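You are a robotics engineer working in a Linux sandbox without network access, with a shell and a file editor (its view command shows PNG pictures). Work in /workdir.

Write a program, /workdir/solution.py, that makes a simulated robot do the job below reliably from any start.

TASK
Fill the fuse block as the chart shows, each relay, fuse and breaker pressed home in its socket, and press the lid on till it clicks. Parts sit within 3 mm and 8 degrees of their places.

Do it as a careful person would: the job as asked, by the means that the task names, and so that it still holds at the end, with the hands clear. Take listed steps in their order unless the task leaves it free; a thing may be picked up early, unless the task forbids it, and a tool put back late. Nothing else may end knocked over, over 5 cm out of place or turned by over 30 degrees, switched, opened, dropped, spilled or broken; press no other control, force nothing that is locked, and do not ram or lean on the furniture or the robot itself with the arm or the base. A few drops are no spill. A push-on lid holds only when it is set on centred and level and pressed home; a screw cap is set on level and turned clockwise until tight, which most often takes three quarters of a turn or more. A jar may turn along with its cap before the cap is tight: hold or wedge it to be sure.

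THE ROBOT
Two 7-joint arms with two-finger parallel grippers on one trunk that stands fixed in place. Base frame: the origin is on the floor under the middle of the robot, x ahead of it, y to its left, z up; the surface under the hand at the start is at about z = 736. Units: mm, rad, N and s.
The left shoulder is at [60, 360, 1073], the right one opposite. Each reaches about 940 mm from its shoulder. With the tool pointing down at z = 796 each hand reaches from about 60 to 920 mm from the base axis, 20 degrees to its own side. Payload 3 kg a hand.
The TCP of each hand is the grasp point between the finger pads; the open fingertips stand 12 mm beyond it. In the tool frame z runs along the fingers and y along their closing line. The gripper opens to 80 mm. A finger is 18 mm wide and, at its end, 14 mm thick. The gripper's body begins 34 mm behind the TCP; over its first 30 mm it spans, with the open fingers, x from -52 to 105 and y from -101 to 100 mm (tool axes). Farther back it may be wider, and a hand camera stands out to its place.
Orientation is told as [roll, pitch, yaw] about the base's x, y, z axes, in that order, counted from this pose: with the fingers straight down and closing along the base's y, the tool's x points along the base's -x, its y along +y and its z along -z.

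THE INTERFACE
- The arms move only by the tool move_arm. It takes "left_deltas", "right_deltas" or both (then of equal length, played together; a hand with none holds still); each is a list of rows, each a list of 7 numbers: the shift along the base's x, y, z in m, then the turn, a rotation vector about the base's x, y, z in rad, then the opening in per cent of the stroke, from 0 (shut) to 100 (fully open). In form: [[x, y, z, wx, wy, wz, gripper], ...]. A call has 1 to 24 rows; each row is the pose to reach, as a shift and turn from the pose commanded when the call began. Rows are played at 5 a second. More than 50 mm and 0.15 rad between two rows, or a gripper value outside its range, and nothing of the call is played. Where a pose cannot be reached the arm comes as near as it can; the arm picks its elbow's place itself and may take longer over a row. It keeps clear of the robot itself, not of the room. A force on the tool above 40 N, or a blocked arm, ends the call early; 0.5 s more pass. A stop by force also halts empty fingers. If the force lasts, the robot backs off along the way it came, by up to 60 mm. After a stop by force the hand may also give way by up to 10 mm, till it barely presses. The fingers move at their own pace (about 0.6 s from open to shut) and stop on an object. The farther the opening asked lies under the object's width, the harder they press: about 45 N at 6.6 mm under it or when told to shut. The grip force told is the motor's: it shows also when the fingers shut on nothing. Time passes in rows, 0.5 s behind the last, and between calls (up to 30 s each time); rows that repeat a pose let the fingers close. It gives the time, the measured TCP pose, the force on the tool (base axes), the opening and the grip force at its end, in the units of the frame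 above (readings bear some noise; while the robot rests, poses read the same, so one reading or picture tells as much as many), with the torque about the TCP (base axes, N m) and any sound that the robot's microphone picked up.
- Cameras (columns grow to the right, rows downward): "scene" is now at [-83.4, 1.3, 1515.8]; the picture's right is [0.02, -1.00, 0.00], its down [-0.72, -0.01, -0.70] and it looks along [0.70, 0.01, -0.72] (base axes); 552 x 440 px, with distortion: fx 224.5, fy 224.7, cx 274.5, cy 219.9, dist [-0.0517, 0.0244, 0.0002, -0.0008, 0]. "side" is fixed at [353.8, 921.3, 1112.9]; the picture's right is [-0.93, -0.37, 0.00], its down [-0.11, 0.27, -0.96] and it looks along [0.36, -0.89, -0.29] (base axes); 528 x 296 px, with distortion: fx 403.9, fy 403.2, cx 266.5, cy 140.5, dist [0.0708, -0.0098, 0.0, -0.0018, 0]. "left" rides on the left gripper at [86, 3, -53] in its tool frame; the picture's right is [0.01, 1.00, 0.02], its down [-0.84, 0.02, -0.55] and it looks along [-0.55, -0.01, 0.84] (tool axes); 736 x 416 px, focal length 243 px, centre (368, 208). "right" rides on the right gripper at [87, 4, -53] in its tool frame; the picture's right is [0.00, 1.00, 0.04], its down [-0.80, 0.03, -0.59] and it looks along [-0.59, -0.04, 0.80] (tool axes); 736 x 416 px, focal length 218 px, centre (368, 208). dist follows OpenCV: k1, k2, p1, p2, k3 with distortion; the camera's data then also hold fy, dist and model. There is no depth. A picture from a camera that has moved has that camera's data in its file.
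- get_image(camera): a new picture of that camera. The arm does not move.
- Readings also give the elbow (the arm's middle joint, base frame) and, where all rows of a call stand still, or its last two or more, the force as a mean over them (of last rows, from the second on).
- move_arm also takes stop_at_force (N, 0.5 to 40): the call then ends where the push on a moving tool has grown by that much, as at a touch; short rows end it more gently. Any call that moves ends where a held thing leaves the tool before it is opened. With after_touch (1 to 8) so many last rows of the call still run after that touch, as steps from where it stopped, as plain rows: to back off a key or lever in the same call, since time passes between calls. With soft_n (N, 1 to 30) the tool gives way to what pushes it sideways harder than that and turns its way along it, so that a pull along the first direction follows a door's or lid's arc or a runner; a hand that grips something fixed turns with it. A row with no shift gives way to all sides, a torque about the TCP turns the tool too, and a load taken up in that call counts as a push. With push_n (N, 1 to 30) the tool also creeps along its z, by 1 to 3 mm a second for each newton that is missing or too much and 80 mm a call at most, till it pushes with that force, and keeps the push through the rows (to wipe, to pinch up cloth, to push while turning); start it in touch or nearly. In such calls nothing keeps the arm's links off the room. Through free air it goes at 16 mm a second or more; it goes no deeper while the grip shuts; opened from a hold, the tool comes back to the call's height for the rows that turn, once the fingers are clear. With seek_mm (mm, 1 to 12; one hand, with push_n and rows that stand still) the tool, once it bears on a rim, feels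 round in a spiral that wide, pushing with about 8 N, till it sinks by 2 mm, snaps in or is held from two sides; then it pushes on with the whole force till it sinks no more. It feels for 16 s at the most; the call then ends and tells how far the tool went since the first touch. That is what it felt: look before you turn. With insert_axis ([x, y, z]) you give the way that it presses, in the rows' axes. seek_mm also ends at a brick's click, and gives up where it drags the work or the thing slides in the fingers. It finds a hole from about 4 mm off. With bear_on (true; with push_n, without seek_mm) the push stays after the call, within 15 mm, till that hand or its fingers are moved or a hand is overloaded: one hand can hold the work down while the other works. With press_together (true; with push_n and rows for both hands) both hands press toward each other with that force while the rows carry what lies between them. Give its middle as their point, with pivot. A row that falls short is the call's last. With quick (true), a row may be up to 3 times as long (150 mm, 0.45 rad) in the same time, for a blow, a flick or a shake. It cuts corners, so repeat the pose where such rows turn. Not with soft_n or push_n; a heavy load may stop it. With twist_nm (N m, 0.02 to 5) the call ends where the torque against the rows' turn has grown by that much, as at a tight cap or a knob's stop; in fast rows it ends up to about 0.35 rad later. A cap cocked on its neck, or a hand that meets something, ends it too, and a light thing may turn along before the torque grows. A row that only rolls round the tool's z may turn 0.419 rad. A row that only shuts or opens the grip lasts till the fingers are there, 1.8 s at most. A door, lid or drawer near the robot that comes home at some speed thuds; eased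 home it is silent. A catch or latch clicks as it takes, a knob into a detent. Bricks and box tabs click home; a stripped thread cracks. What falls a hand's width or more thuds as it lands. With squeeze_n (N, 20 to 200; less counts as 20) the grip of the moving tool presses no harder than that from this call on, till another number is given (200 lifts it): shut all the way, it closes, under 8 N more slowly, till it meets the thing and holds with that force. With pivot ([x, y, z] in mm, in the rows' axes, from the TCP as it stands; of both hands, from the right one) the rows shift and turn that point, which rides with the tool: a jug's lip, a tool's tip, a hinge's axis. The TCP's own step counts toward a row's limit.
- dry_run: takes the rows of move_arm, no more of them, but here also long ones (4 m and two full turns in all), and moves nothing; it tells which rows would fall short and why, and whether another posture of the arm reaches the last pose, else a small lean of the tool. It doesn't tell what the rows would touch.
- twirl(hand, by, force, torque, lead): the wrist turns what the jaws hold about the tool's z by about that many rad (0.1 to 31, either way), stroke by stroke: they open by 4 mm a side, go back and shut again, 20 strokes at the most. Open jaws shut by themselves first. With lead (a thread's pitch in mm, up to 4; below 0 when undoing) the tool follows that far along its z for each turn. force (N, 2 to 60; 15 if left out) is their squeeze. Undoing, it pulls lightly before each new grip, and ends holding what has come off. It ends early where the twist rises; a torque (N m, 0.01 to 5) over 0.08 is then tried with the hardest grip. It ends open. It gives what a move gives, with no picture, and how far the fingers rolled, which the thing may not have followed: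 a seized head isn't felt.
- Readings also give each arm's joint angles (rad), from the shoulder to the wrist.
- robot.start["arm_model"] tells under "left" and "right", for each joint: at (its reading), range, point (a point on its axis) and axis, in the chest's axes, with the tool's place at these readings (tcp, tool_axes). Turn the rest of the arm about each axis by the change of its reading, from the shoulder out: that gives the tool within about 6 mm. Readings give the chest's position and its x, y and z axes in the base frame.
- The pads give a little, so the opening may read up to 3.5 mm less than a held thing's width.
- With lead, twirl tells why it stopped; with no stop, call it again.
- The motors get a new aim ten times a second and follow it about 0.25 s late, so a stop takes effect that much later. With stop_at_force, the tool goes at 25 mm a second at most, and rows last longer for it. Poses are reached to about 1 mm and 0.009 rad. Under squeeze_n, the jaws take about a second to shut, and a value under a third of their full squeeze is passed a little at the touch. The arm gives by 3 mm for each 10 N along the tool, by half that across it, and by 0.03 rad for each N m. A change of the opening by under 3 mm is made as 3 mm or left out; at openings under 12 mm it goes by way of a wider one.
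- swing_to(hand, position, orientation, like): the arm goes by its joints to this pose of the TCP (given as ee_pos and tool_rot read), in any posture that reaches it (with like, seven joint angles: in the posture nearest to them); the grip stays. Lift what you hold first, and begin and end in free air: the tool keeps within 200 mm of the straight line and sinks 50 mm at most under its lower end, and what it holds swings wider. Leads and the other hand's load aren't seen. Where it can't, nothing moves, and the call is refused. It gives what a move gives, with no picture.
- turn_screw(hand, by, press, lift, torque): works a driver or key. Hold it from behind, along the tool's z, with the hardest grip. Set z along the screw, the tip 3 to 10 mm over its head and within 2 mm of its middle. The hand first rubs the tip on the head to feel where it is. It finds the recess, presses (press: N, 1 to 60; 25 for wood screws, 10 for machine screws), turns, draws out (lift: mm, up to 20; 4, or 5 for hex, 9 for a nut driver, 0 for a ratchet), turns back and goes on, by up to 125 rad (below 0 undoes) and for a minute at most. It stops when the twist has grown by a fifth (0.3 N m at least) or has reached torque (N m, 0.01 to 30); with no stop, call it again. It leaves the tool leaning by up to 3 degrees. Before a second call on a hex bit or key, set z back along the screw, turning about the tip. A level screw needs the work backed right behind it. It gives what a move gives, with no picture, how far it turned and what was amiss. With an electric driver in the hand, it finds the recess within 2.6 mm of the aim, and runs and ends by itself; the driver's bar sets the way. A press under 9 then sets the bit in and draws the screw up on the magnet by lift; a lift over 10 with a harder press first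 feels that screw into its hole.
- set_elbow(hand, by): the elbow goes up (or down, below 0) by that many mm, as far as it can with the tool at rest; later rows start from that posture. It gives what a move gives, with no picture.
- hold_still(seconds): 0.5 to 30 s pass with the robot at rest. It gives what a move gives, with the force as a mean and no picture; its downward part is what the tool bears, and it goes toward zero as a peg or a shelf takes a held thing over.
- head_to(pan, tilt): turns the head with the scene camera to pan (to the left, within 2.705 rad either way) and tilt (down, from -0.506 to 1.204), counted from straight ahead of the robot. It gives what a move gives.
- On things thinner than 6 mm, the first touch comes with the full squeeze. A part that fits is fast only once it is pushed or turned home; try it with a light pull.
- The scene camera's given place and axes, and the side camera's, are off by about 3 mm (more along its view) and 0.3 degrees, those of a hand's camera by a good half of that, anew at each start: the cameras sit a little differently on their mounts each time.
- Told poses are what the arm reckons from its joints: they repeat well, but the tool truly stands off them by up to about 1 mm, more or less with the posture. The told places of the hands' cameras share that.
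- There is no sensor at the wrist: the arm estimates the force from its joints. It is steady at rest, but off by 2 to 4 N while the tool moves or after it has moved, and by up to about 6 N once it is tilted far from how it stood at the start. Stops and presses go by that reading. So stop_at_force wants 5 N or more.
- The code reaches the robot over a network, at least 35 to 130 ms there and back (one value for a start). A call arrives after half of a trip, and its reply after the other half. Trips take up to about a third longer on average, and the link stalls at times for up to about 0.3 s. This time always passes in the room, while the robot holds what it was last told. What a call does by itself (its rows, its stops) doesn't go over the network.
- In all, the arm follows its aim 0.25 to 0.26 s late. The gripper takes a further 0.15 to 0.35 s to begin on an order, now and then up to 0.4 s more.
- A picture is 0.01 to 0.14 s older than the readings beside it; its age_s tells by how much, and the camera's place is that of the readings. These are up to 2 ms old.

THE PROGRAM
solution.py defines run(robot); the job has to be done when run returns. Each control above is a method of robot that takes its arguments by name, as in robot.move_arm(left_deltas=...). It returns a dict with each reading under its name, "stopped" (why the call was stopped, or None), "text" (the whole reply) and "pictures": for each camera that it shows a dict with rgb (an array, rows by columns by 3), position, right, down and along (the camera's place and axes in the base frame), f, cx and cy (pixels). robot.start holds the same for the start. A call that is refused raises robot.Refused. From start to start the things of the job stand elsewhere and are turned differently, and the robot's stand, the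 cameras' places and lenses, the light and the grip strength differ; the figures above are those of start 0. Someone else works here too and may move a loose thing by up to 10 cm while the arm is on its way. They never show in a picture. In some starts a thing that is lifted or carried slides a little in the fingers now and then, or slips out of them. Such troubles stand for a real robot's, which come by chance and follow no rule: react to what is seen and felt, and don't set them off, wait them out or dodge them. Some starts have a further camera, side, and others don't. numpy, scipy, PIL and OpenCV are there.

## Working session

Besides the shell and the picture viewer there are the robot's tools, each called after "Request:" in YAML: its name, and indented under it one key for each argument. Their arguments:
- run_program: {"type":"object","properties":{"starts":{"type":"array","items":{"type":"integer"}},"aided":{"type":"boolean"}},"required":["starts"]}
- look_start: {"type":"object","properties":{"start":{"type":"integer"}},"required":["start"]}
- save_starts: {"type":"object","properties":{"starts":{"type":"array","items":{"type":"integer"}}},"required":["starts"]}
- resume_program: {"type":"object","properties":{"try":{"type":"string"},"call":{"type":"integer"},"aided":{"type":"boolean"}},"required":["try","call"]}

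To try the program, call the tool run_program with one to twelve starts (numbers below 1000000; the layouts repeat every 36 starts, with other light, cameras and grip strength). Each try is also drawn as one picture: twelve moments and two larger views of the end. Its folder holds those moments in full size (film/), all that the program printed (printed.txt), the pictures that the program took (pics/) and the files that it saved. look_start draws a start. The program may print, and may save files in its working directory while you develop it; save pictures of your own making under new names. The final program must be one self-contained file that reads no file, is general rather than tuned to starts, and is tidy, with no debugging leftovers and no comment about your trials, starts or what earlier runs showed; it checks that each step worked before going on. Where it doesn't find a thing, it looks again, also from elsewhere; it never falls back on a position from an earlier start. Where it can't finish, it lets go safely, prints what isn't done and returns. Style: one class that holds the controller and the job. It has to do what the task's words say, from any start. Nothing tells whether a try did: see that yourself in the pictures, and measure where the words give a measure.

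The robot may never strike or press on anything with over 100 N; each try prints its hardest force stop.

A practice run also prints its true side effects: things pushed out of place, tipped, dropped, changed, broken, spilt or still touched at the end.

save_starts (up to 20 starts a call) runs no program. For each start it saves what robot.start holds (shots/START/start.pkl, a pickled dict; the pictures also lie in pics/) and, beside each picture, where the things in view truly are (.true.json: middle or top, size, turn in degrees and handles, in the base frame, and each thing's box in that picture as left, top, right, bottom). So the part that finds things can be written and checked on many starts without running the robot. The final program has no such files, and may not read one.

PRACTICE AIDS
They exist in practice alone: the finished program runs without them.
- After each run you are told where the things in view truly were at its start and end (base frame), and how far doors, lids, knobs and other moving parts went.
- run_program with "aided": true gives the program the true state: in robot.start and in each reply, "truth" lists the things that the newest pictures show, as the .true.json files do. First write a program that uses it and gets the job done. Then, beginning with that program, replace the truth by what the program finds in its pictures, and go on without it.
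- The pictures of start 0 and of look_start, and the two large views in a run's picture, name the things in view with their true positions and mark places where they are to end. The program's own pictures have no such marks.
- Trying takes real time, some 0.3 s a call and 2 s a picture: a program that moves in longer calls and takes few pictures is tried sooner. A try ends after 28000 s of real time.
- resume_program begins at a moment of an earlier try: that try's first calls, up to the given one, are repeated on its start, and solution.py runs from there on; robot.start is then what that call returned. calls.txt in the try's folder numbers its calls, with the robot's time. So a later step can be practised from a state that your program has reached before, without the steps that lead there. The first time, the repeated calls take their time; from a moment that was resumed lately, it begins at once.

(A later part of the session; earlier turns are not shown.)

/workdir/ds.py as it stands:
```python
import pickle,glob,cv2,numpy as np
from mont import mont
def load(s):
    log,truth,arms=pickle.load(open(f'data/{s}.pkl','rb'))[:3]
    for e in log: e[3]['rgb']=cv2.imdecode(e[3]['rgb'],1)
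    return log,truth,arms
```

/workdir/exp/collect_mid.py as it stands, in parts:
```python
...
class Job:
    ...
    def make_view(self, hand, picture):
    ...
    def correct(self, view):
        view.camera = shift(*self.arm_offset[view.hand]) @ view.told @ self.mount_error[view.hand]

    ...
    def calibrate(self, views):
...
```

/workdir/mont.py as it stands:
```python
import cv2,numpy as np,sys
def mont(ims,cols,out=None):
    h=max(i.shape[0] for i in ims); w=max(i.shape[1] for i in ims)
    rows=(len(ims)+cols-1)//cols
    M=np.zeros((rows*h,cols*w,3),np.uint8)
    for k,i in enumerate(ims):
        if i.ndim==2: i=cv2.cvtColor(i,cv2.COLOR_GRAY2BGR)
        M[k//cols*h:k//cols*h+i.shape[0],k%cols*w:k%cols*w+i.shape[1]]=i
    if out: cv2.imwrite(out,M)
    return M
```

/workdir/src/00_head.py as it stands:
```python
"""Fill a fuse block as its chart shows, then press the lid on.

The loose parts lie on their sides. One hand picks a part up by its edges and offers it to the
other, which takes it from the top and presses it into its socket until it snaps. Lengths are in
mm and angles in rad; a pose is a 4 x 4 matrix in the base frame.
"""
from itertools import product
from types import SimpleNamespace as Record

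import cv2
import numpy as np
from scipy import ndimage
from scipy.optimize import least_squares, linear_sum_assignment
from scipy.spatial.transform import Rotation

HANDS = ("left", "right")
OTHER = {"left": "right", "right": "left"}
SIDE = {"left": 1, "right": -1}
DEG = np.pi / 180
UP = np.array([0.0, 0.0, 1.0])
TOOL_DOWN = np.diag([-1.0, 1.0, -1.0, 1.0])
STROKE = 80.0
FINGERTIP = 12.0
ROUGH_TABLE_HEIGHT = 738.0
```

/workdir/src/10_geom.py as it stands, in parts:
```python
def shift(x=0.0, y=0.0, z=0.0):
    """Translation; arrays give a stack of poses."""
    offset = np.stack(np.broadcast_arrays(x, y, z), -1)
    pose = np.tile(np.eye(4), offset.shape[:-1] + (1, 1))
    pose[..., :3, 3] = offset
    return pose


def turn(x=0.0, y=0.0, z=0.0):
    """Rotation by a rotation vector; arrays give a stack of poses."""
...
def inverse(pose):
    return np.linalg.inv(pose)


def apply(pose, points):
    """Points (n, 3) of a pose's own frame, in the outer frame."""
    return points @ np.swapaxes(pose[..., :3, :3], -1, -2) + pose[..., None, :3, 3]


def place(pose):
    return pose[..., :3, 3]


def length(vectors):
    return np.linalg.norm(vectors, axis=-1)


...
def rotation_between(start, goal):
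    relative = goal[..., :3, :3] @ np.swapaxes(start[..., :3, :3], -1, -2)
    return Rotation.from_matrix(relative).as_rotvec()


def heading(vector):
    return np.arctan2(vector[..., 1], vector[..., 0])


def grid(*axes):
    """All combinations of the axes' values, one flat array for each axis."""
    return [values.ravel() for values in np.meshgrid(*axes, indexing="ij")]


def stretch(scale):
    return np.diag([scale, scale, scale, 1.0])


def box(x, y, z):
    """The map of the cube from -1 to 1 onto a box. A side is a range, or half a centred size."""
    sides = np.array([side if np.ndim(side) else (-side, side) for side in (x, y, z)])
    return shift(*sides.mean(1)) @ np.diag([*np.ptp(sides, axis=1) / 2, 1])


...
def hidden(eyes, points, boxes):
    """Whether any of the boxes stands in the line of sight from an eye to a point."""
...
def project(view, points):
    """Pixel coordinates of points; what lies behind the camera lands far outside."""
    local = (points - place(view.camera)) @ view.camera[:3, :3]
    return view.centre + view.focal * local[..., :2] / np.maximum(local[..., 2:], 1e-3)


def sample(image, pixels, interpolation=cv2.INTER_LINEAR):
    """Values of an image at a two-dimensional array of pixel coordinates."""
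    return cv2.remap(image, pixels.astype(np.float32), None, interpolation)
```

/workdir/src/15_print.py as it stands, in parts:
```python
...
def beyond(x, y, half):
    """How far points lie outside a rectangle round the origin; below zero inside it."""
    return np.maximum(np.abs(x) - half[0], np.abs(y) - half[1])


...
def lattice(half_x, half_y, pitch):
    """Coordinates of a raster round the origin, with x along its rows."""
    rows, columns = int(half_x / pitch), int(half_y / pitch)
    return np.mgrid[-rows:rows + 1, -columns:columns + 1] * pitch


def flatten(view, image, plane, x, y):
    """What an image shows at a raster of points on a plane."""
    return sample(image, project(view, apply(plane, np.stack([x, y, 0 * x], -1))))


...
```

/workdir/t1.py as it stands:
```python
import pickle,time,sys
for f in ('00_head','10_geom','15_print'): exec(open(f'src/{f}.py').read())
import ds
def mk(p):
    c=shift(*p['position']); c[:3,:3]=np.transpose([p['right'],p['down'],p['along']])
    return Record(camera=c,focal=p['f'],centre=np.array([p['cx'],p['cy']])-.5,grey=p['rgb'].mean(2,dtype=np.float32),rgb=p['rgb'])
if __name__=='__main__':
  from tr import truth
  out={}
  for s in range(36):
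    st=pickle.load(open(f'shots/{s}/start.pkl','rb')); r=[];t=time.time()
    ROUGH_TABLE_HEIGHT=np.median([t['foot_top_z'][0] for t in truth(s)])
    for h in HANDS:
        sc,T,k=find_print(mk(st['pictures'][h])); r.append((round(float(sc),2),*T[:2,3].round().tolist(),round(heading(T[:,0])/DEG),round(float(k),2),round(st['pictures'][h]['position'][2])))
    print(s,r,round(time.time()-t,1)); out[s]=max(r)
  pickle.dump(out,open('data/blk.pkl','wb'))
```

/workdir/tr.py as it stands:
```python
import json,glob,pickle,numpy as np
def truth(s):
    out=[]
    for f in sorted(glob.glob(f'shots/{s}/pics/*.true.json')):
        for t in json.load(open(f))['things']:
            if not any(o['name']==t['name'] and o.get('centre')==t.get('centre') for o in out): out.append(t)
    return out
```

View /workdir/v/a.png

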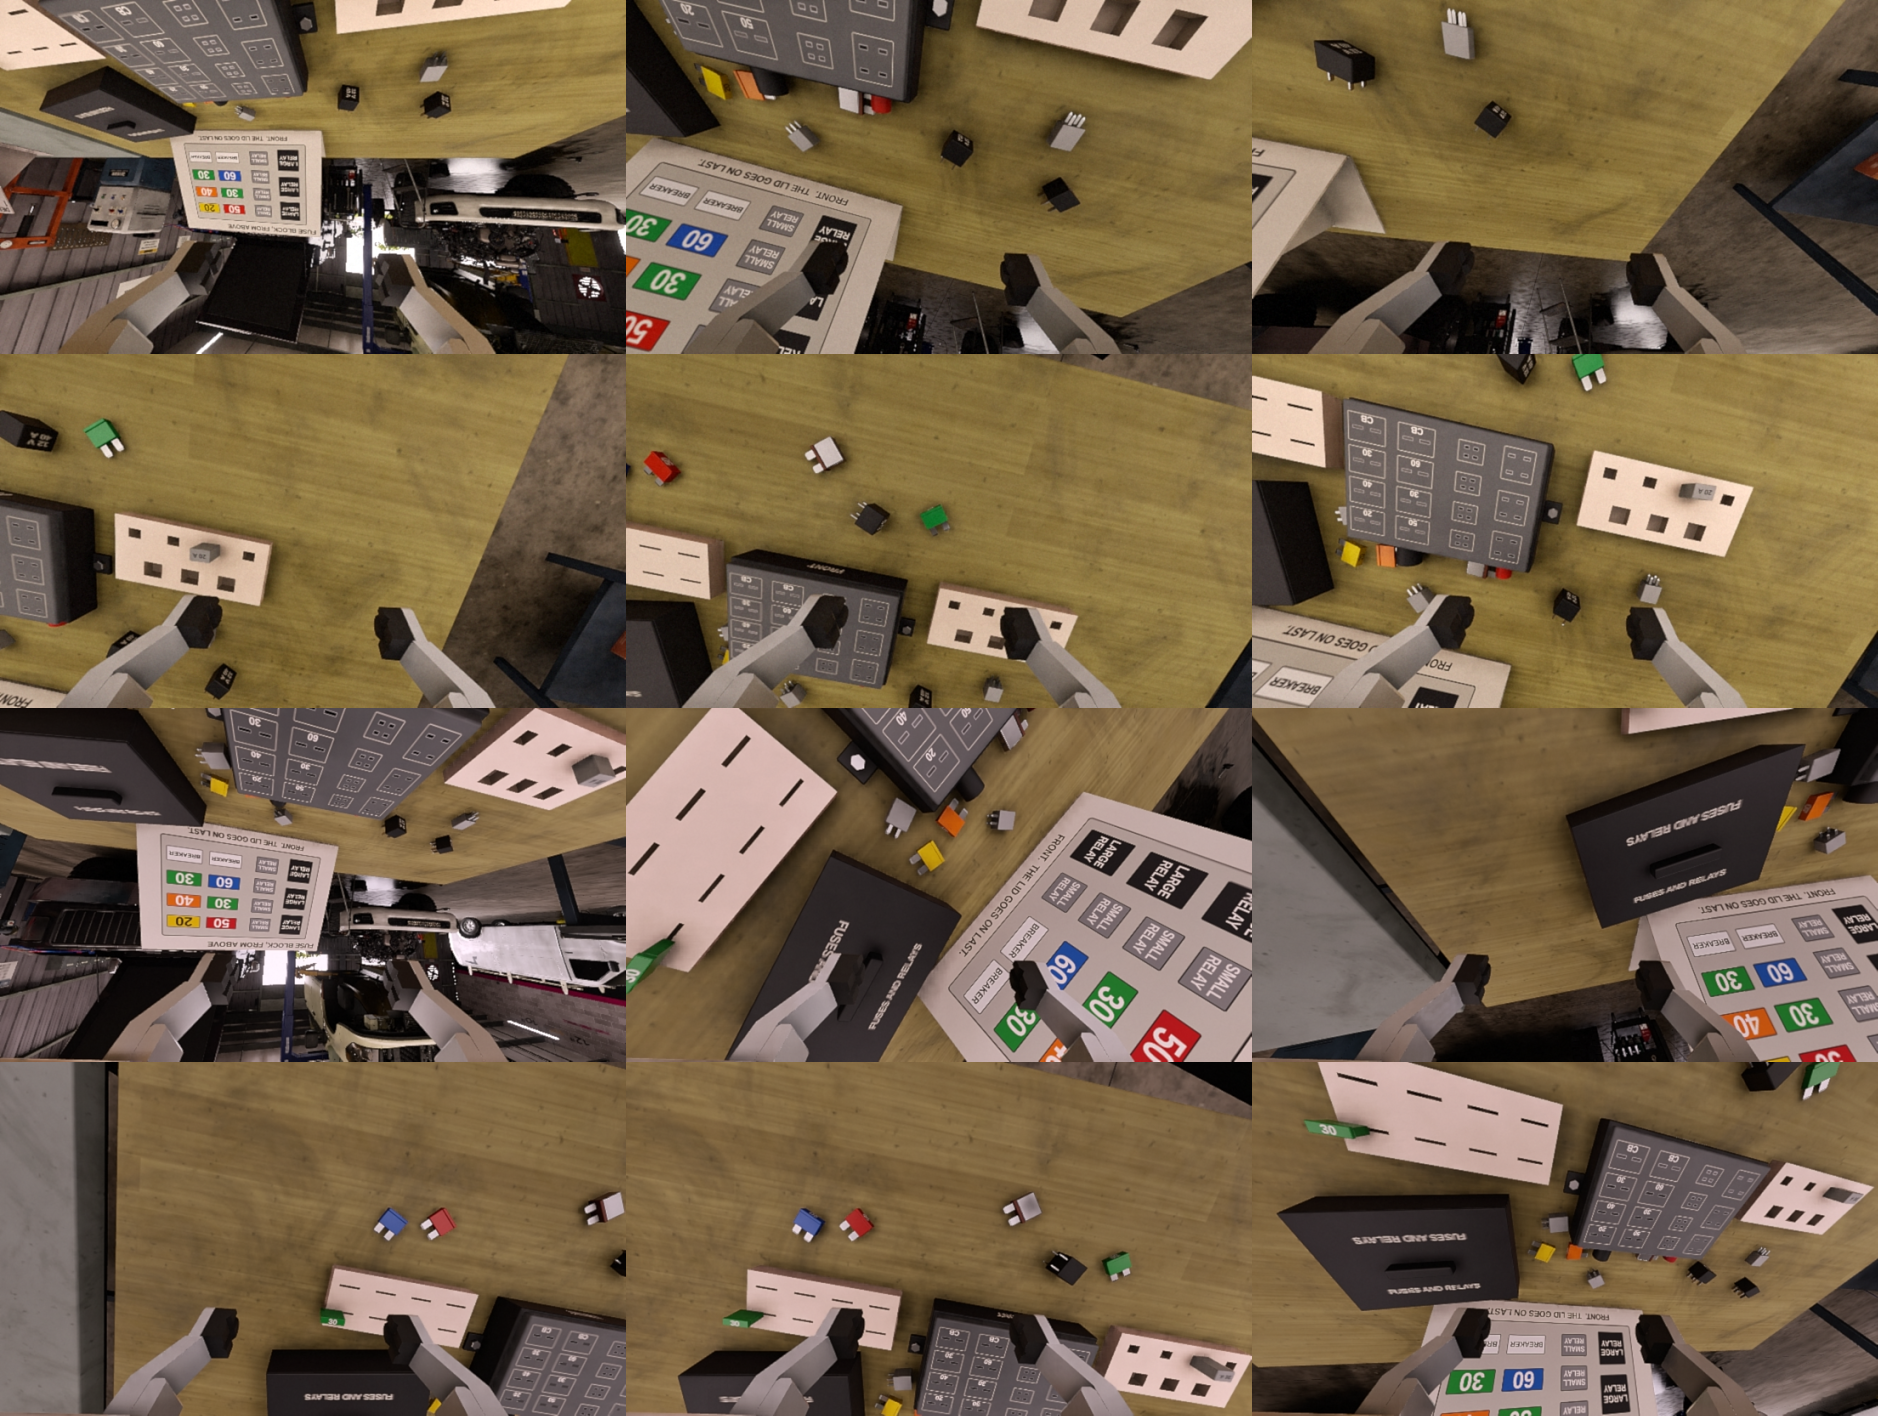

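```bash
cd /workdir && cat > t3.py <<'EOF'
from t1 import *
from tr import truth
import colorsys
np.set_printoptions(precision=2,suppress=True,linewidth=200)
B=pickle.load(open('data/blk.pkl','rb')); R={}
for s in range(36):
    st=pickle.load(open(f'shots/{s}/start.pkl','rb')); _,x,y,yaw,k,_=B[s]; tz=np.median([t['foot_top_z'][0] for t in truth(s)])
    T=shift(x,y,tz)@turn(z=yaw*DEG)
    for h in HANDS:
        v=mk(st['pictures'][h]); med=lambda T,a,b:np.median(flatten(v,v.rgb,T,*lattice(a,b,min(a,b)/8)).reshape(-1,3),0)
        w=med(T@shift(z=42*k),55,85); g=w.mean()/w
        def add(n,c):
            c=c*g; H,S,V=colorsys.rgb_to_hsv(*c); R.setdefault(n,[]).append(((H*360+60)%360-60,S,V,c.mean()/w.mean()))
        add('top',w); add('table',med(T@shift(-130),40,300)); add('holder',med(T@shift(-45,260*SIDE[h],18),25,60))
        for t in truth(s):
            if 'lid' in t['name'] or t['tilt']<80 or length(np.subtract(t['centre'],place(v.camera))[:2])>260 or beyond(*apply(inverse(T),np.array([t['centre']]))[0,:2]-(15,0),(110,150))<0: continue
            a=(t['yaw']+(0 if 'large' in t['name'] else 90))*DEG
            P=shift(*t['centre'][:2],t['foot_top_z'][1])@turn(z=a)@shift(-6); u=project(v,place(P))
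            if 15<u[0]<720 and 15<u[1]<260: add(t['name'],med(P,5,6))
for n,r in R.items(): print(n,len(r),*np.percentile(r,[0,5,50,95,100],axis=0).T)
for s in (10,2,23,25):
    log,tr,_=ds.load(s)
    print([int(e[3]['rgb'].mean()) for e in log if e[1]=='left'])
EOF
python t3.py
```

```text
top 72 [-60. -60.   0. 240. 270.] [0. 0. 0. 0. 0.] [ 65.    75.02  95.33 119.48 123.  ] [1. 1. 1. 1. 1.]
table 72 [ 0.   10.71 37.34 50.54 52.39] [0.   0.18 0.45 0.62 0.66] [  0.    50.47 139.   171.67 182.18] [0.   0.49 1.11 1.38 1.43]
holder 72 [-60.     6.9   46.47 110.46 194.45] [0.01 0.02 0.1  0.14 0.15] [146.25 159.2  186.24 238.12 253.44] [1.48 1.61 1.95 2.3  2.49]
large relay 47 [-10.72  -5.25  20.74  35.65  46.29] [0.03 0.04 0.08 0.21 0.47] [ 23.72  27.48  37.77  68.97 101.96] [0.26 0.29 0.39 0.57 0.93]
small relay 62 [  0.    24.08 100.66 258.1  290.74] [0.   0.01 0.02 0.04 0.05] [118.93 126.19 155.42 187.18 189.56] [1.33 1.49 1.65 1.9  1.98]
circuit breaker 28 [ -3.32   9.19  45.14 233.09 273.53] [0.01 0.01 0.04 0.15 0.42] [ 83.66  85.73 183.69 229.32 249.89] [0.71 0.92 1.81 2.31 2.41]
green fuse 44 [ 80.52 124.07 131.52 136.31 137.16] [0.47 0.48 0.6  0.82 0.87] [ 27.35 107.02 138.3  176.17 180.84] [0.3  0.67 0.89 1.15 1.2 ]
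red fuse 14 [-1.03 -0.73  5.14  9.45  9.72] [0.68 0.73 0.91 0.99 0.99] [136.73 145.89 164.5  205.66 212.8 ] [0.61 0.61 0.74 0.96 0.97]
blue fuse 21 [215.65 216.15 220.32 222.42 224.74] [0.59 0.62 0.72 0.85 0.89] [138.31 138.47 164.86 204.42 226.77] [0.85 0.87 1.01 1.24 1.28]
orange fuse 14 [21.13 24.03 30.79 34.44 35.78] [0.71 0.72 0.86 0.98 0.99] [141.89 167.57 206.01 239.77 241.42] [0.98 0.99 1.17 1.41 1.49]
yellow fuse 13 [45.95 47.31 52.83 57.1  58.13] [0.75 0.75 0.91 0.99 0.99] [141.89 151.39 193.06 237.37 242.38] [1.13 1.18 1.47 1.72 1.77]
[111, 108, 119, 102, 123, 92, 112, 101, 125, 127, 110, 103, 122, 122, 105, 118, 117, 102, 100, 102, 97, 112, 99, 119, 101, 99, 101, 86, 94, 102, 111, 89, 100, 100, 108, 121, 119, 117, 106]
[102, 89, 90, 77, 90, 71, 88, 90, 84, 97, 95, 76, 87, 96, 93]
[141, 110, 122, 127, 135, 111, 127, 124, 130, 135, 130, 122, 140, 141, 127, 126, 122, 107, 132, 112, 111, 123, 125, 115, 130, 140, 121, 140, 124, 117, 121, 115, 102, 109, 118, 118, 121, 144, 122]
[108, 90, 97, 93, 104, 90, 93, 80, 95, 98, 111, 94, 103, 81, 96, 78, 78, 106, 107, 86, 90, 84, 71, 75, 85, 86, 97, 96, 104, 99, 95, 98, 105, 95, 86, 96, 111, 93, 79]
```

```bash
cd /workdir && cat > src/20_fit.py <<'EOF'


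def make_shape(boxes, paint, spacing, **details):
    """A thing made of a body and further boxes, with sample points on their edges and inside."""
    edges, spots = [], []
    for index, solid in enumerate(boxes):
        half = np.diag(solid)[:3]
        for axis, first, second in product(range(3), (-1, 1), (-1, 1)):
            along, one, two = np.roll(np.eye(3), -axis, 0) * [[1], [first], [second]]
            count = round(2 * half[axis] / spacing + 0.2)
            edges += [(place(solid) + half * (one + two + along * ((2 * step + 1) / count - 1)),
                       along * 2 * half[axis] / count, one, two, index) for step in range(count)]
        inside = [(0, 0, -0.5), (0, 0, 0.2)] if index else list(product((-0.6, 0.6), repeat=3))
        spots += list(apply(solid, np.array(inside)))
    points, steps, one, two, index = map(np.array, zip(*edges))
    return Record(boxes=np.array(boxes), paint=paint, points=np.vstack([points, spots]), steps=steps,
                  normals=(one, two), on_body=np.r_[index == 0, np.arange(len(spots)) < 8], **details)


def make_part(scale, paint, body, pin, pin_place, **details):
    """A part upright round the middle of its body, with the blades of its pins along y."""
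    (thick, wide, high), (thin, broad, long) = scale * np.array([body, pin])
    places = sorted(set(product(*[(-scale * offset, scale * offset) for offset in pin_place])))
    pins = [shift(x, y, -high / 2) @ box(thin / 2, broad / 2, (-long, 0)) for x, y in places]
    return make_shape([box(thick / 2, wide / 2, high / 2), *pins], paint, 6.0, **details)


BLACK, GREY, COLOURED = range(3)
PARTS = {
    "fuse": dict(paint=COLOURED, body=(8.0, 28.8, 21.6), pin=(1.0, 8.2, 12.7), pin_place=(0, 8.35)),
    "breaker": dict(paint=GREY, body=(10.5, 29.5, 26.5), pin=(1.0, 8.2, 12.7), pin_place=(0, 8.35)),
    "small relay": dict(paint=GREY, body=(15.0, 22.5, 25.0), pin=(1.0, 3.0, 10.0), pin_place=(4.05, 4.45)),
    "large relay": dict(paint=BLACK, body=(28.0, 28.0, 25.0), pin=(1.0, 6.0, 11.0), pin_place=(8.0, 7.75)),
}


def develop(view, white):
    """Add to a view the maps of colour, paint and edge direction that shapes are fitted to."""
    red, green, blue = cv2.split(cv2.GaussianBlur(np.float32(view.rgb / white), (0, 0), 0.7))
    brightest = np.maximum(np.maximum(red, green), blue)
    light = np.log((red + green + blue) / 3 + 0.15)
    tint = np.dstack([red - (green + blue) / 2, 0.87 * (green - blue)]) / (brightest[..., None] + 0.15)
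    view.colour = np.dstack([0.4 * light, tint])
    vivid = length(tint) / np.clip(np.percentile(length(tint), 75), 0.2, 0.55)
    plain, dark = np.clip(2.0 - 2.4 * vivid, 0, 1), np.clip(4 - 5.5 * brightest, 0, 1)
    view.paints = [dark, plain * (1 - dark), np.clip(5 * length(tint) - 1.5, 0, 1)]
    across, down = (cv2.Scharr(view.colour, -1, *order) / 32 for order in ((1, 0), (0, 1)))
    strength = np.sqrt((across ** 2 + down ** 2).sum(2))
    doubled = np.dstack([(across ** 2 - down ** 2).sum(2), 2 * (across * down).sum(2)])
    edges = doubled / (cv2.dilate(strength, np.ones((3, 3)))[..., None] ** 2 + 0.02 ** 2)
    view.edges = [cv2.GaussianBlur(edges, (0, 0), blur) * blur for blur in (3.0, 1.4)] + [edges]


def agreement(shape, poses, views, sharpness=2, split=False):
    """How well a shape at each of a stack of poses explains the views, from about 0 to 1."""
    count = len(shape.steps)
    total = 0
    for view in views:
        to_camera = inverse(view.camera) @ poses
        eyes = place(inverse(to_camera))[:, None]
        local = apply(np.float32(to_camera), np.float32(shape.points))
        rays = local[..., :2] / local[..., 2:]
        pixels = np.float32(view.centre) + np.float32(view.focal) * rays
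        shown = np.ones(rays.shape[:2], bool)
        shown[:, ~shape.on_body] = ~hidden(eyes, shape.points[~shape.on_body], shape.boxes[:1])
        steps = np.float32(shape.steps) @ np.float32(np.swapaxes(to_camera[:, :3, :3], 1, 2))
        u, v = np.moveaxis(steps[..., :2] - rays[:, :count] * steps[..., 2:], -1, 0)
        size = np.sqrt(u * u + v * v) + 1e-6
        edge = sample(view.edges[sharpness], pixels[:, :count])
        edge = (edge[..., 0] * (v * v - u * u) - 2 * edge[..., 1] * u * v) / size ** 2
        one, two = (eyes[:, 0] @ normal.T > (normal * shape.points[:count]).sum(1) for normal in shape.normals)
        body = shape.on_body[:count]
        weight = size * shown[:, :count] * ((one ^ two) * np.where(body, 1, 0.5) + 0.2 * (one & two & body))
        body_paint = sample(view.paints[shape.paint], pixels[:, count:count + 8]).mean(1)
        pins = shown[:, count + 8:]
        pin_paint = (sample(view.paints[GREY], pixels[:, count + 8:]) * pins).sum(1) / (pins.sum(1) + 1)
        terms = np.array([(edge * weight).sum(1) / weight.sum(1), body_paint, pin_paint])
        total = total + terms
    total = total / len(views)
    return total if split else total[0] + 0.4 * (total[1] - 1) + 0.15 * total[2]


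def polish(shape, poses, views, freedom, rounds):
    """Improve each of a few poses by ever smaller trial moves.

    The rows of freedom are the allowed moves at their first size: a shift and a turn in base axes.
    """
    chance = np.random.default_rng(0)
    for size, sharpness in rounds:
        moves = size * chance.normal(size=(8 * len(freedom), len(freedom))) @ freedom
        moves[0] = 0
        trials = turn(*moves[:, 3:].T) @ poses[:, None]
        trials[..., :3, 3] = place(poses)[:, None] + moves[:, :3]
        scores = agreement(shape, trials.reshape(-1, 4, 4), views, sharpness).reshape(len(poses), -1)
        poses = trials[np.arange(len(poses)), scores.argmax(1)]
    return poses, scores.max(1)


def fit(shape, poses, views, freedom):
    """The best pose near any of a stack of guesses, and its score."""
    if len(poses) > 20:
        poses = poses[np.argsort(-agreement(shape, poses, views, 0))[:200]]
        alike = length((poses @ shape.boxes[0])[:, None] - poses @ shape.boxes[0]).max(-1) < 4 * length(freedom[0])
        poses = poses[~np.tril(alike, -1).any(1)][:20]
    poses, scores = polish(shape, poses, views, freedom, [(1, 1), (0.7, 1), (0.5, 1), (0.3, 2)])
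    poses = poses[np.argsort(-scores)[:4]]
    poses, scores = polish(shape, poses, views, freedom, [(0.4 * 0.75 ** n, 2) for n in range(7)])
    return poses[scores.argmax()], scores.max()


FREE = np.diag([1.5, 1.5, 1.5, 0.1, 0.1, 0.1])
LEVEL = FREE[[0, 1, 5]]
ATTITUDES = turn(x=[0, np.pi / 2, 0, np.pi], y=[np.pi / 2, 0, 0, 0])


def lowest(boxes):
    return (boxes[..., 2, 3] - np.abs(boxes[..., 2, :3]).sum(-1)).min(-1)


def resting_poses(shape, spot, reach, pitch, attitudes):
    """Poses in which a shape may rest on a level surface near a spot on it."""
    steps = np.arange(-reach, reach + 1, pitch)
    x, y, yaw = grid(steps, steps, np.arange(0, 360, 15) * DEG)
    resting = shift(z=-lowest(attitudes[:, None] @ shape.boxes)) @ attitudes
    near = np.hypot(x, y) < 1.15 * reach
    return (shift(*spot) @ shift(x[near], y[near]) @ turn(z=yaw[near]) @ resting[:, None]).reshape(-1, 4, 4)
EOF
cat > dev.py <<'EOF'
import os; os.environ['OMP_NUM_THREADS']=os.environ['OPENBLAS_NUM_THREADS']='1'
import pickle,time,sys,ds
exec(''.join(open(f).read() for f in('src/00_head.py','src/10_geom.py','src/15_print.py','src/20_fit.py','exp/collect_mid.py','src/30_motion.py')))
from mont import mont
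np.set_printoptions(precision=2,suppress=True,linewidth=200); cv2.setNumThreads(1)
def setup(s):
    log,truth,_=ds.load(s)
    class R: start=pickle.load(open(f'shots/{s}/start.pkl','rb'))
    j=Job(R); V=[j.make_view(e[1],e[3]) for e in log if e[1]!='scene']
    for v,e in zip(V,[e for e in log if e[1]!='scene']): v.tag=e[0]
    cal=[v for v in V if v.tag=='cal']
    if os.path.exists(f'data/{s}.cal'): j.block,j.scale,j.arm_offset,j.mount_error=pickle.load(open(f'data/{s}.cal','rb'))
    else: j.calibrate(cal); pickle.dump((j.block,j.scale,j.arm_offset,j.mount_error),open(f'data/{s}.cal','wb'))
    j.white={h:np.median([flatten(v,v.rgb,j.block,*lattice(55,85,5)) for v in cal if v.hand==h],(0,1,2)) for h in HANDS}
    for v in V: j.correct(v); develop(v,j.white[v.hand])
    j.tz=j.block[2,3]-42*j.scale; j.shapes={n:make_part(j.scale,**d) for n,d in PARTS.items()}
    return j,V,truth
def kind(t): return [n for n in('lid','chart',*PARTS) if n in t['name']][0]
def crop(v,shape,T,n=90,z=2.5,c=None):
    u=project(v,place(T) if c is None else c); im=cv2.resize(cv2.getRectSubPix(v.rgb[:,:,::-1].copy(),(n,n),tuple(u)),None,fx=z,fy=z,interpolation=cv2.INTER_CUBIC)
    if shape is not None:
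        m=len(shape.steps); eye=place(inverse(T)@v.camera); P=shape.points[:m]
        vis=(((eye-P)*shape.normals[0]).sum(1)>0)|(((eye-P)*shape.normals[1]).sum(1)>0); vis&=shape.on_body[:m]|~hidden(eye[None],P,shape.boxes[:1])
        for a,b in zip(*[((project(v,apply(T,(P+s*shape.steps)[vis]))-u)*z+n*z/2-.5)*16 for s in(-.3,.3)]): cv2.line(im,tuple(a.astype(int).tolist()),tuple(b.astype(int).tolist()),(255,0,255),1,cv2.LINE_AA,4)
    return im
EOF
cat > t4.py <<'EOF'
from dev import *
ims=[]
for s in map(int,sys.argv[1:]):
    j,V,truth=setup(s); t0=time.time()
    for t in truth:
        if kind(t) not in PARTS: continue
        vs=[v for v in V if v.tag==('close',t)]; up=t['tilt']<20
        spot=np.array([*t['centre'][:2],j.tz+up*7])
        r={n:fit(sh,resting_poses(sh,spot,12,4,ATTITUDES),vs,LEVEL) for n,sh in j.shapes.items()}
        n=max(r,key=lambda n:r[n][1]); T=r[n][0]; sh=j.shapes[n]; T6,s6=fit(sh,np.array([T]*4),vs,FREE)
        c=place(T@shift(z=-sh.boxes[1][2,2])); a=(heading(-T[:,2])/DEG-t['yaw']-(0 if 'large' in n else 90)+180)%360-180
        print(s,t['name'][:9].ljust(9),'OK ' if n==kind(t) else 'BAD',np.array([x[1] for x in r.values()]),agreement(sh,T[None],vs,split=True).ravel(),(c-t['centre']).round(1),round(a,1),T[2,:3].round(),'| 6dof',round(s6-r[n][1],2),(place(T6)-place(T)).round(1),(rotation_between(T,T6)/DEG).round())
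        ims+=[crop(v,sh,T,80,2.4) for v in vs]
    print(time.time()-t0)
mont(ims,10,'v/a.png')
EOF
python t4.py 25 23
```

```text
25 large rel OK  [ 0.04  0.03 -0.01  0.5 ] [0.39 0.98 0.77] [ 0.6  0.  -0.3] 1.1 [0. 1. 0.] | 6dof 0.1 [ 0.4  0.6 -1.5] [ 1. -3. -1.]
25 large rel OK  [ 0.01  0.02 -0.02  0.5 ] [0.4  0.93 0.81] [ 0.   0.4 -0.3] -1.0 [0. 1. 0.] | 6dof 0.08 [ 0.2 -0.1 -1.6] [-1. -2.  0.]
25 large rel OK  [ 0.07  0.01 -0.02  0.51] [0.39 1.   0.81] [ 0.6  0.4 -0.3] -0.2 [0. 1. 0.] | 6dof 0.1 [ 0.5 -0.3 -1.9] [-3. -1.  1.]
25 small rel OK  [ 0.05  0.39  0.75 -0.08] [0.61 1.   0.89] [ 0.3  0.3 -0.1] -0.0 [-1.  0.  0.] | 6dof 0.01 [-0.2  0.1  0.3] [-1.  2. -1.]
25 small rel OK  [-0.09  0.42  0.56 -0.09] [0.56 1.   0.  ] [-0.1  0.1 -1.6] 164.0 [0. 0. 1.] | 6dof 0.06 [-0.3 -0.3  0.3] [-3.  1.  2.]
25 small rel OK  [-0.    0.25  0.68 -0.12] [0.59 0.91 0.85] [ 0.3 -0.1 -0.1] 0.3 [-1.  0.  0.] | 6dof 0.0 [-0.1 -0.  -0.1] [-0.  0. -1.]
25 small rel OK  [0.03 0.34 0.66 0.01] [0.55 0.95 0.87] [-0.2  0.8 -0.1] -0.8 [-1.  0.  0.] | 6dof 0.02 [-0.  -0.2 -0.1] [-2.  1.  1.]
25 red fuse  OK  [ 0.83  0.21  0.17 -0.05] [0.71 1.   0.8 ] [0.1 0.1 0.2] 0.8 [-1.  0.  0.] | 6dof 0.0 [0.1 0.  0.1] [ 1. -1. -0.]
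25 green fus OK  [ 0.78  0.14  0.09 -0.04] [0.7 0.9 0.8] [0.8 0.1 0.2] 0.5 [-1.  0.  0.] | 6dof 0.0 [-0.  -0.   0.1] [-1. -0. -0.]
25 blue fuse OK  [ 0.69  0.14  0.11 -0.05] [0.63 0.85 0.8 ] [-0.1 -0.1  0.2] -0.6 [-1.  0.  0.] | 6dof 0.04 [ 0.2 -0.5  1.2] [-0. -0.  0.]
25 yellow fu OK  [ 0.73  0.17  0.06 -0.07] [0.62 1.   0.77] [0.2 0.3 0.2] -1.0 [-1.  0.  0.] | 6dof 0.04 [0.  0.1 0.2] [ 4. -3.  1.]
25 orange fu OK  [0.68 0.2  0.11 0.04] [0.57 1.   0.73] [0.2 0.2 0.2] -178.3 [-1.  0.  0.] | 6dof 0.05 [0.1 0.1 1.9] [ 4.  3. -1.]
25 green fus OK  [ 0.41  0.41  0.38 -0.04] [0.53 0.69 0.  ] [ 0.  -0.6  1.1] -13.0 [0. 0. 1.] | 6dof 0.17 [-0.4  0.  -0.8] [-0.  4. -1.]
25 circuit b OK  [ 0.18  0.61  0.37 -0.08] [0.49 1.   0.8 ] [ 0.7  0.9 -0.5] -0.1 [-1.  0.  0.] | 6dof 0.05 [-0.3 -0.5 -0.9] [-2. -3.  1.]
25 circuit b OK  [0.25 0.56 0.32 0.15] [0.51 0.87 0.7 ] [ 0.1  0.6 -0.5] 0.4 [-1.  0.  0.] | 6dof 0.05 [-0.3 -0.3 -1. ] [ 1.  3. -1.]
8.266090393066406
23 large rel OK  [0.12 0.08 0.02 0.51] [0.39 1.   0.79] [1.8 0.5 0.5] 1.7 [0. 1. 0.] | 6dof 0.07 [-0.1 -0.1 -1.4] [-2. -3. -1.]
23 large rel OK  [0.16 0.09 0.   0.54] [0.43 1.   0.72] [-0.9  0.1  0.5] 0.1 [0. 1. 0.] | 6dof 0.09 [ 0.8  0.2 -2.6] [-2.  1. -0.]
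23 large rel OK  [ 0.25  0.04 -0.01  0.6 ] [0.47 1.   0.88] [ 0.3 -0.4  0.5] 0.6 [0. 1. 0.] | 6dof 0.07 [-0.5  0.7 -1.1] [-1. -3. -2.]
23 small rel OK  [0.09 0.34 0.5  0.2 ] [0.4  1.   0.65] [-0.9  0.8 -3.9] 0.7 [-1.  0.  0.] | 6dof 0.01 [ 0.3 -0.1  0.7] [-2.  2.  0.]
23 small rel OK  [ 0.17  0.35  0.75 -0.13] [0.64 1.   0.75] [0.7 0.6 1.1] 0.3 [-1.  0.  0.] | 6dof 0.02 [-0.1  0.2 -1. ] [ 1.  2. -1.]
23 small rel OK  [ 0.17  0.32  0.75 -0.11] [0.62 1.   0.87] [-0.1  1.3  1.1] 0.2 [-1.  0.  0.] | 6dof 0.02 [ 0.  -0.1 -0. ] [-1. -2. -1.]
23 small rel OK  [ 0.21  0.38  0.76 -0.11] [0.65 1.   0.73] [0.  0.2 1.1] 0.8 [-1.  0.  0.] | 6dof 0.02 [ 0.1 -0.2 -0.8] [0. 1. 0.]
23 red fuse  OK  [ 0.79  0.13  0.04 -0.09] [0.67 1.   0.8 ] [0.6 0.7 0.7] 0.8 [-1.  0.  0.] | 6dof 0.04 [ 0.2 -0.1 -1.2] [ 1. -2.  0.]
23 green fus OK  [ 0.75  0.15  0.17 -0.02] [0.66 0.93 0.77] [ 0.8 -0.1  0.7] -0.0 [-1.  0.  0.] | 6dof 0.03 [ 0.2 -0.2 -1.2] [-3. -2. -0.]
23 blue fuse OK  [ 0.77  0.21  0.09 -0.09] [0.65 0.98 0.8 ] [0.  0.5 0.7] 1.1 [-1.  0.  0.] | 6dof 0.01 [-0.1 -0.2 -0.5] [-1.  1. -0.]
23 circuit b OK  [ 0.31  0.52  0.34 -0.06] [0.45 0.88 0.8 ] [0.9 0.1 0.9] 0.1 [-1.  0.  0.] | 6dof 0.14 [ 0.1 -0.2 -2.7] [2. 2. 1.]
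23 yellow fu OK  [ 0.73  0.26  0.16 -0.03] [0.61 1.   0.8 ] [-0.2  0.2  0.7] -0.3 [-1.  0.  0.] | 6dof 0.04 [ 0.3 -0.1 -0.3] [-1. -4.  0.]
23 orange fu OK  [ 0.73  0.17  0.11 -0.07] [0.61 1.   0.8 ] [-0.1  0.3  0.7] -0.2 [-1.  0.  0.] | 6dof 0.07 [ 0.1 -0.3 -1.3] [-1. -2. -0.]
23 green fus OK  [ 0.7   0.12  0.05 -0.04] [0.62 0.94 0.67] [0.3 0.5 0.7] 0.9 [-1.  0.  0.] | 6dof 0.04 [ 0.3 -0.  -0.9] [ 1. -5.  1.]
23 circuit b OK  [ 0.24  0.73  0.43 -0.03] [0.61 1.   0.78] [-0.1  0.4  0.9] -0.3 [-1.  0.  0.] | 6dof 0.04 [ 0.1  0.1 -0.4] [3. 3. 1.]
8.349009990692139
```

View /workdir/v/a.png

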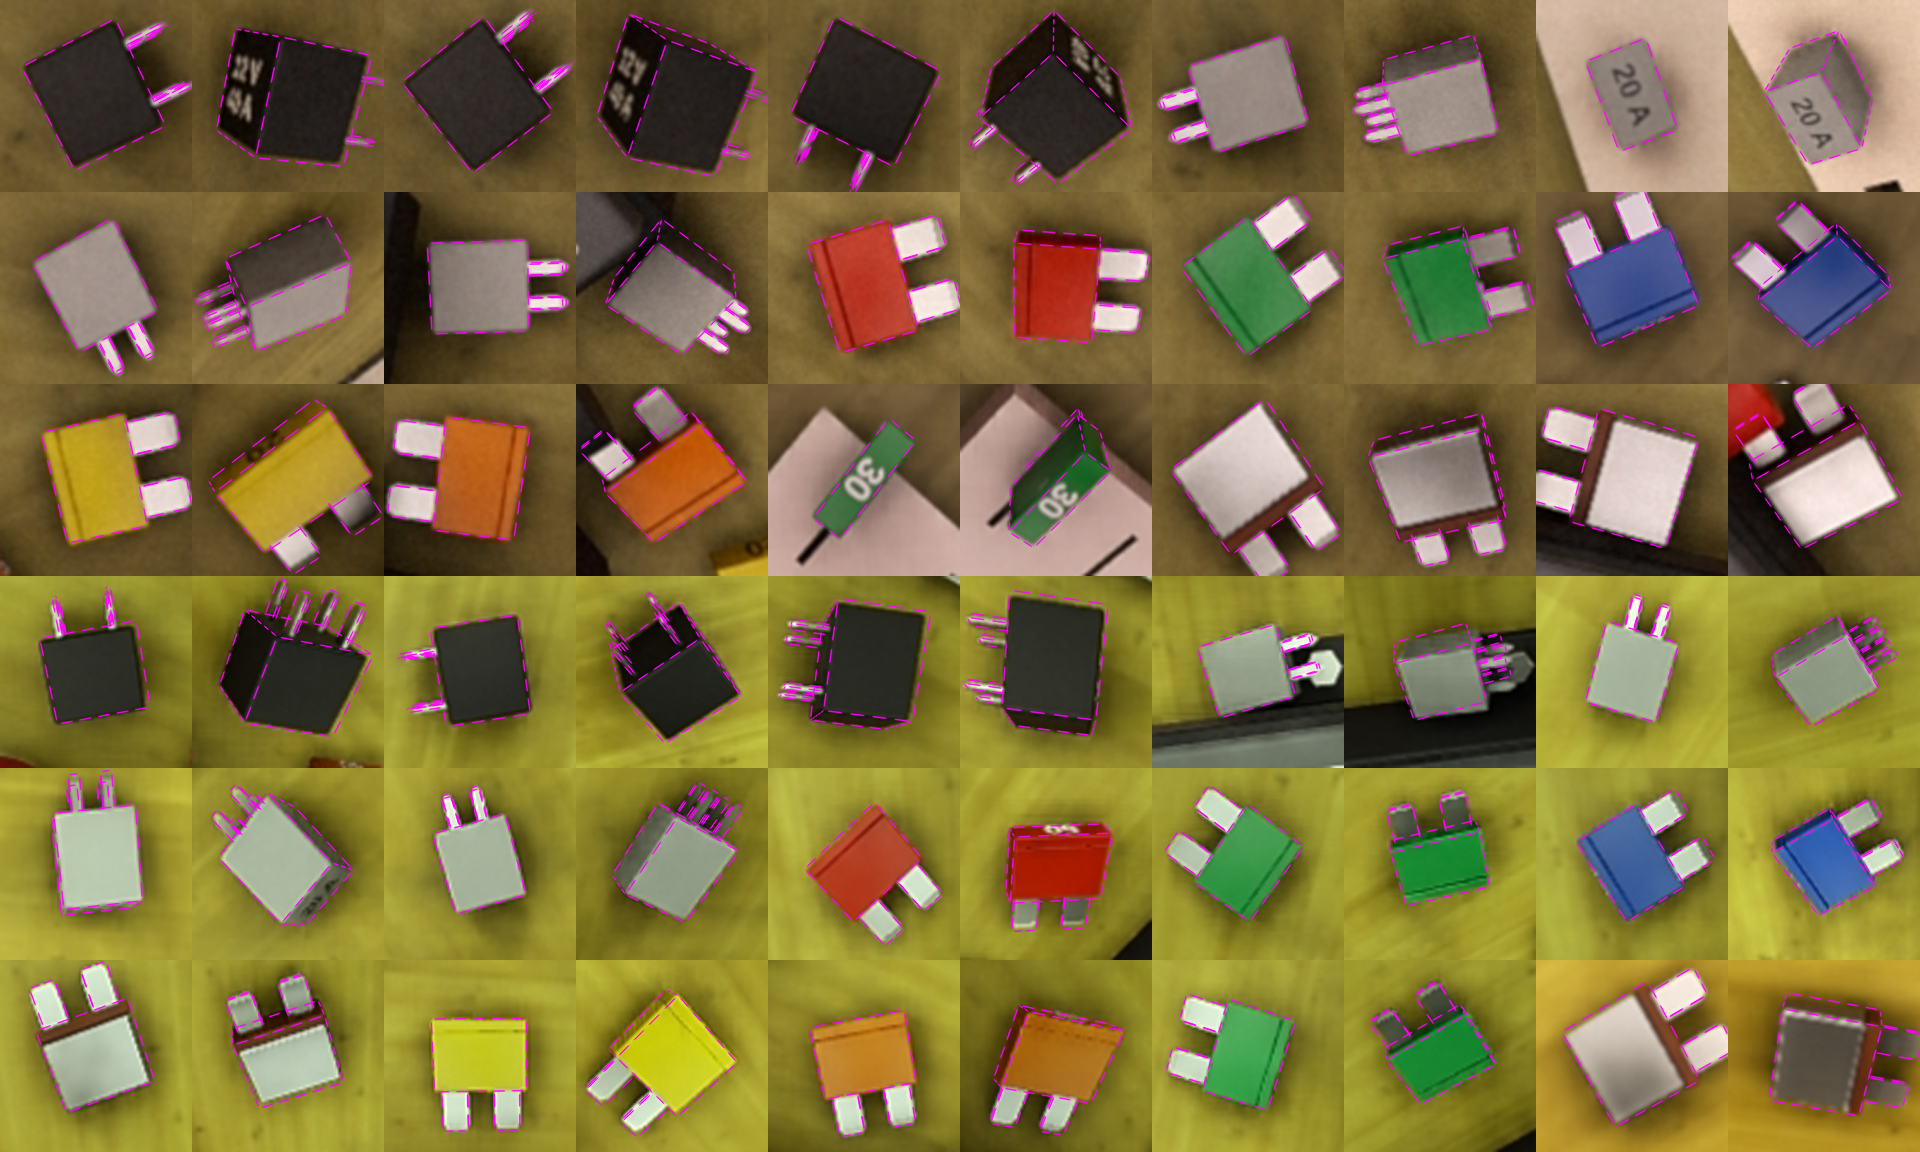

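```bash
cd /workdir && python - <<'EOF'
s=open('src/20_fit.py').read()
s=s.replace('''    across, down = (cv2.Scharr(view.colour, -1, *order) / 32 for order in ((1, 0), (0, 1)))
''','''    opposed = np.dstack([0.2 * (red + green + blue), red - (green + blue) / 2, 0.87 * (green - blue)])
    across, down = (cv2.Scharr(opposed, -1, *order) / 32 for order in ((1, 0), (0, 1)))
''')
open('src/20_fit.py','w').write(s)
EOF
cat > t5.py <<'EOF'
from dev import *
D={n:[] for n in PARTS}
for s in (25,23,10,2):
    j,V,truth=setup(s)
    for t in truth:
        n=kind(t)
        if n not in PARTS or abs(t['tilt']-89)>3: continue
        vs=[v for v in V if v.tag==('close',t)]; sh=j.shapes[n]
        D[n].append([j.scale,vs,fit(sh,resting_poses(sh,np.array([*t['centre'][:2],j.tz]),12,4,ATTITUDES[:2]),vs,LEVEL)[0],j.tz])
for n in PARTS:
    p=dict(PARTS[n]); x=np.r_[p['body'],p['pin'],p['pin_place']]
    mk=lambda x,k:make_part(k,p['paint'],x[:3],x[3:6],x[6:])
    for it in range(4):
        for d in D[n]: d[2]=fit(mk(x,d[0]),np.array([d[2]]*2),d[1],FREE*.5)[0]
        for i in (0,1,2,4,5,6,7):
            if x[i]==0: continue
            ds_=np.arange(-1,1.1,.2); sc=[np.mean([agreement(mk(x+np.eye(8)[i]*e,d[0]),d[2][None],d[1],split=True)[0] for d in D[n]]) for e in ds_]
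            x[i]+=ds_[np.argmax(sc)]
        print(n,x,round(max(sc),3),np.mean([(d[2][2,3]-d[3])/d[0] for d in D[n]]).round(2),np.std([(d[2][2,3]-d[3])/d[0] for d in D[n]]).round(2),np.mean([d[2][2,2]/DEG for d in D[n]]).round(1))
EOF
time python t5.py
```

```text
fuse [ 7.   29.   21.4   1.    8.4  12.9   0.    8.35] 0.756 3.52 0.62 2.6
fuse [ 6.6  29.   21.4   1.    8.4  12.9   0.    8.35] 0.767 3.76 0.76 3.2
fuse [ 6.4  29.   21.4   1.    8.4  12.9   0.    8.35] 0.77 3.88 0.74 3.3
fuse [ 6.2  29.   21.4   1.    8.4  12.9   0.    8.35] 0.771 3.98 0.72 3.5
breaker [ 9.7  29.1  26.5   1.    8.6  12.7   0.    8.35] 0.56 4.11 0.38 -1.3
breaker [ 9.7  28.7  26.5   1.    8.6  12.7   0.    8.35] 0.601 3.84 0.82 -1.4
breaker [ 9.5  28.7  26.5   1.    8.6  12.7   0.    8.35] 0.62 3.7 1.58 -2.5
breaker [ 9.3  28.5  26.5   1.    8.6  12.7   0.    8.35] 0.622 3.79 1.59 -2.5
small relay [14.2  22.5  24.8   1.    3.4   9.6   4.05  4.65] 0.663 7.14 0.54 -0.0
small relay [14.2  22.5  24.8   1.    3.4   9.6   4.05  4.65] 0.671 7.37 0.59 0.1
small relay [14.2  22.5  24.8   1.    3.4   9.6   4.05  4.65] 0.671 7.38 0.61 -0.1
small relay [14.2  22.5  24.8   1.    3.4   9.6   4.05  4.65] 0.671 7.41 0.59 -0.1
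large relay [27.6  27.6  24.6   1.    5.8  10.    8.    8.55] 0.617 12.76 0.29 -1.6
large relay [27.6  27.4  24.6   1.    5.8   9.8   8.    8.55] 0.63 12.98 0.26 -1.4
large relay [27.6  27.2  24.6   1.    5.8   9.8   8.    8.35] 0.632 13.1 0.27 -1.2
large relay [27.6  27.2  24.6   1.    5.8   9.8   8.    8.35] 0.636 13.15 0.23 -1.0
real	1m5.547s
user	1m2.305s
sys	0m2.928s
```

```bash
cd /workdir && cat > t6.py <<'EOF'
from dev import *
def rect(v,T,hx,hy,s,g=10):
    X,Y=lattice(hx,hy,1/s); im=flatten(v,v.rgb[:,:,::-1].copy(),T,-X,-Y); ov=im.copy()
    for a in range(-hx//g*g,hx+1,g): cv2.line(ov,(0,int((hx-a)*s)),(9999,int((hx-a)*s)),(0,255,0) if a%50 else (0,0,255))
    for a in range(-hy//g*g,hy+1,g): cv2.line(ov,(int((hy-a)*s),0),(int((hy-a)*s),9999),(0,255,0) if a%50 else (0,0,255))
    return cv2.addWeighted(im,.75,ov,.25,0)
if __name__=='__main__':
  j,V,truth=setup(25); k=j.scale
  C=shift(1007,234,738)@turn(z=8*DEG)@stretch(k)@shift(-45,0,123.5)@turn(y=-70*DEG)
  ims=[rect(v,C,150,220,2) for v in V if v.tag=='chart']
  L=shift(835,7,738)@turn(z=22*DEG)@stretch(k)
  lv=[v for v in V if v.tag[0]=='close' and 'lid' in v.tag[1]['name']]
  ims+=[rect(lv[0],L@shift(z=42.5),80,110,4),cv2.resize(lv[1].rgb[:,:,::-1],None,fx=1.19,fy=1.19)]
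  mont(ims,2,'v/a.png')
EOF
python t6.py
```

```text
(no output)
```

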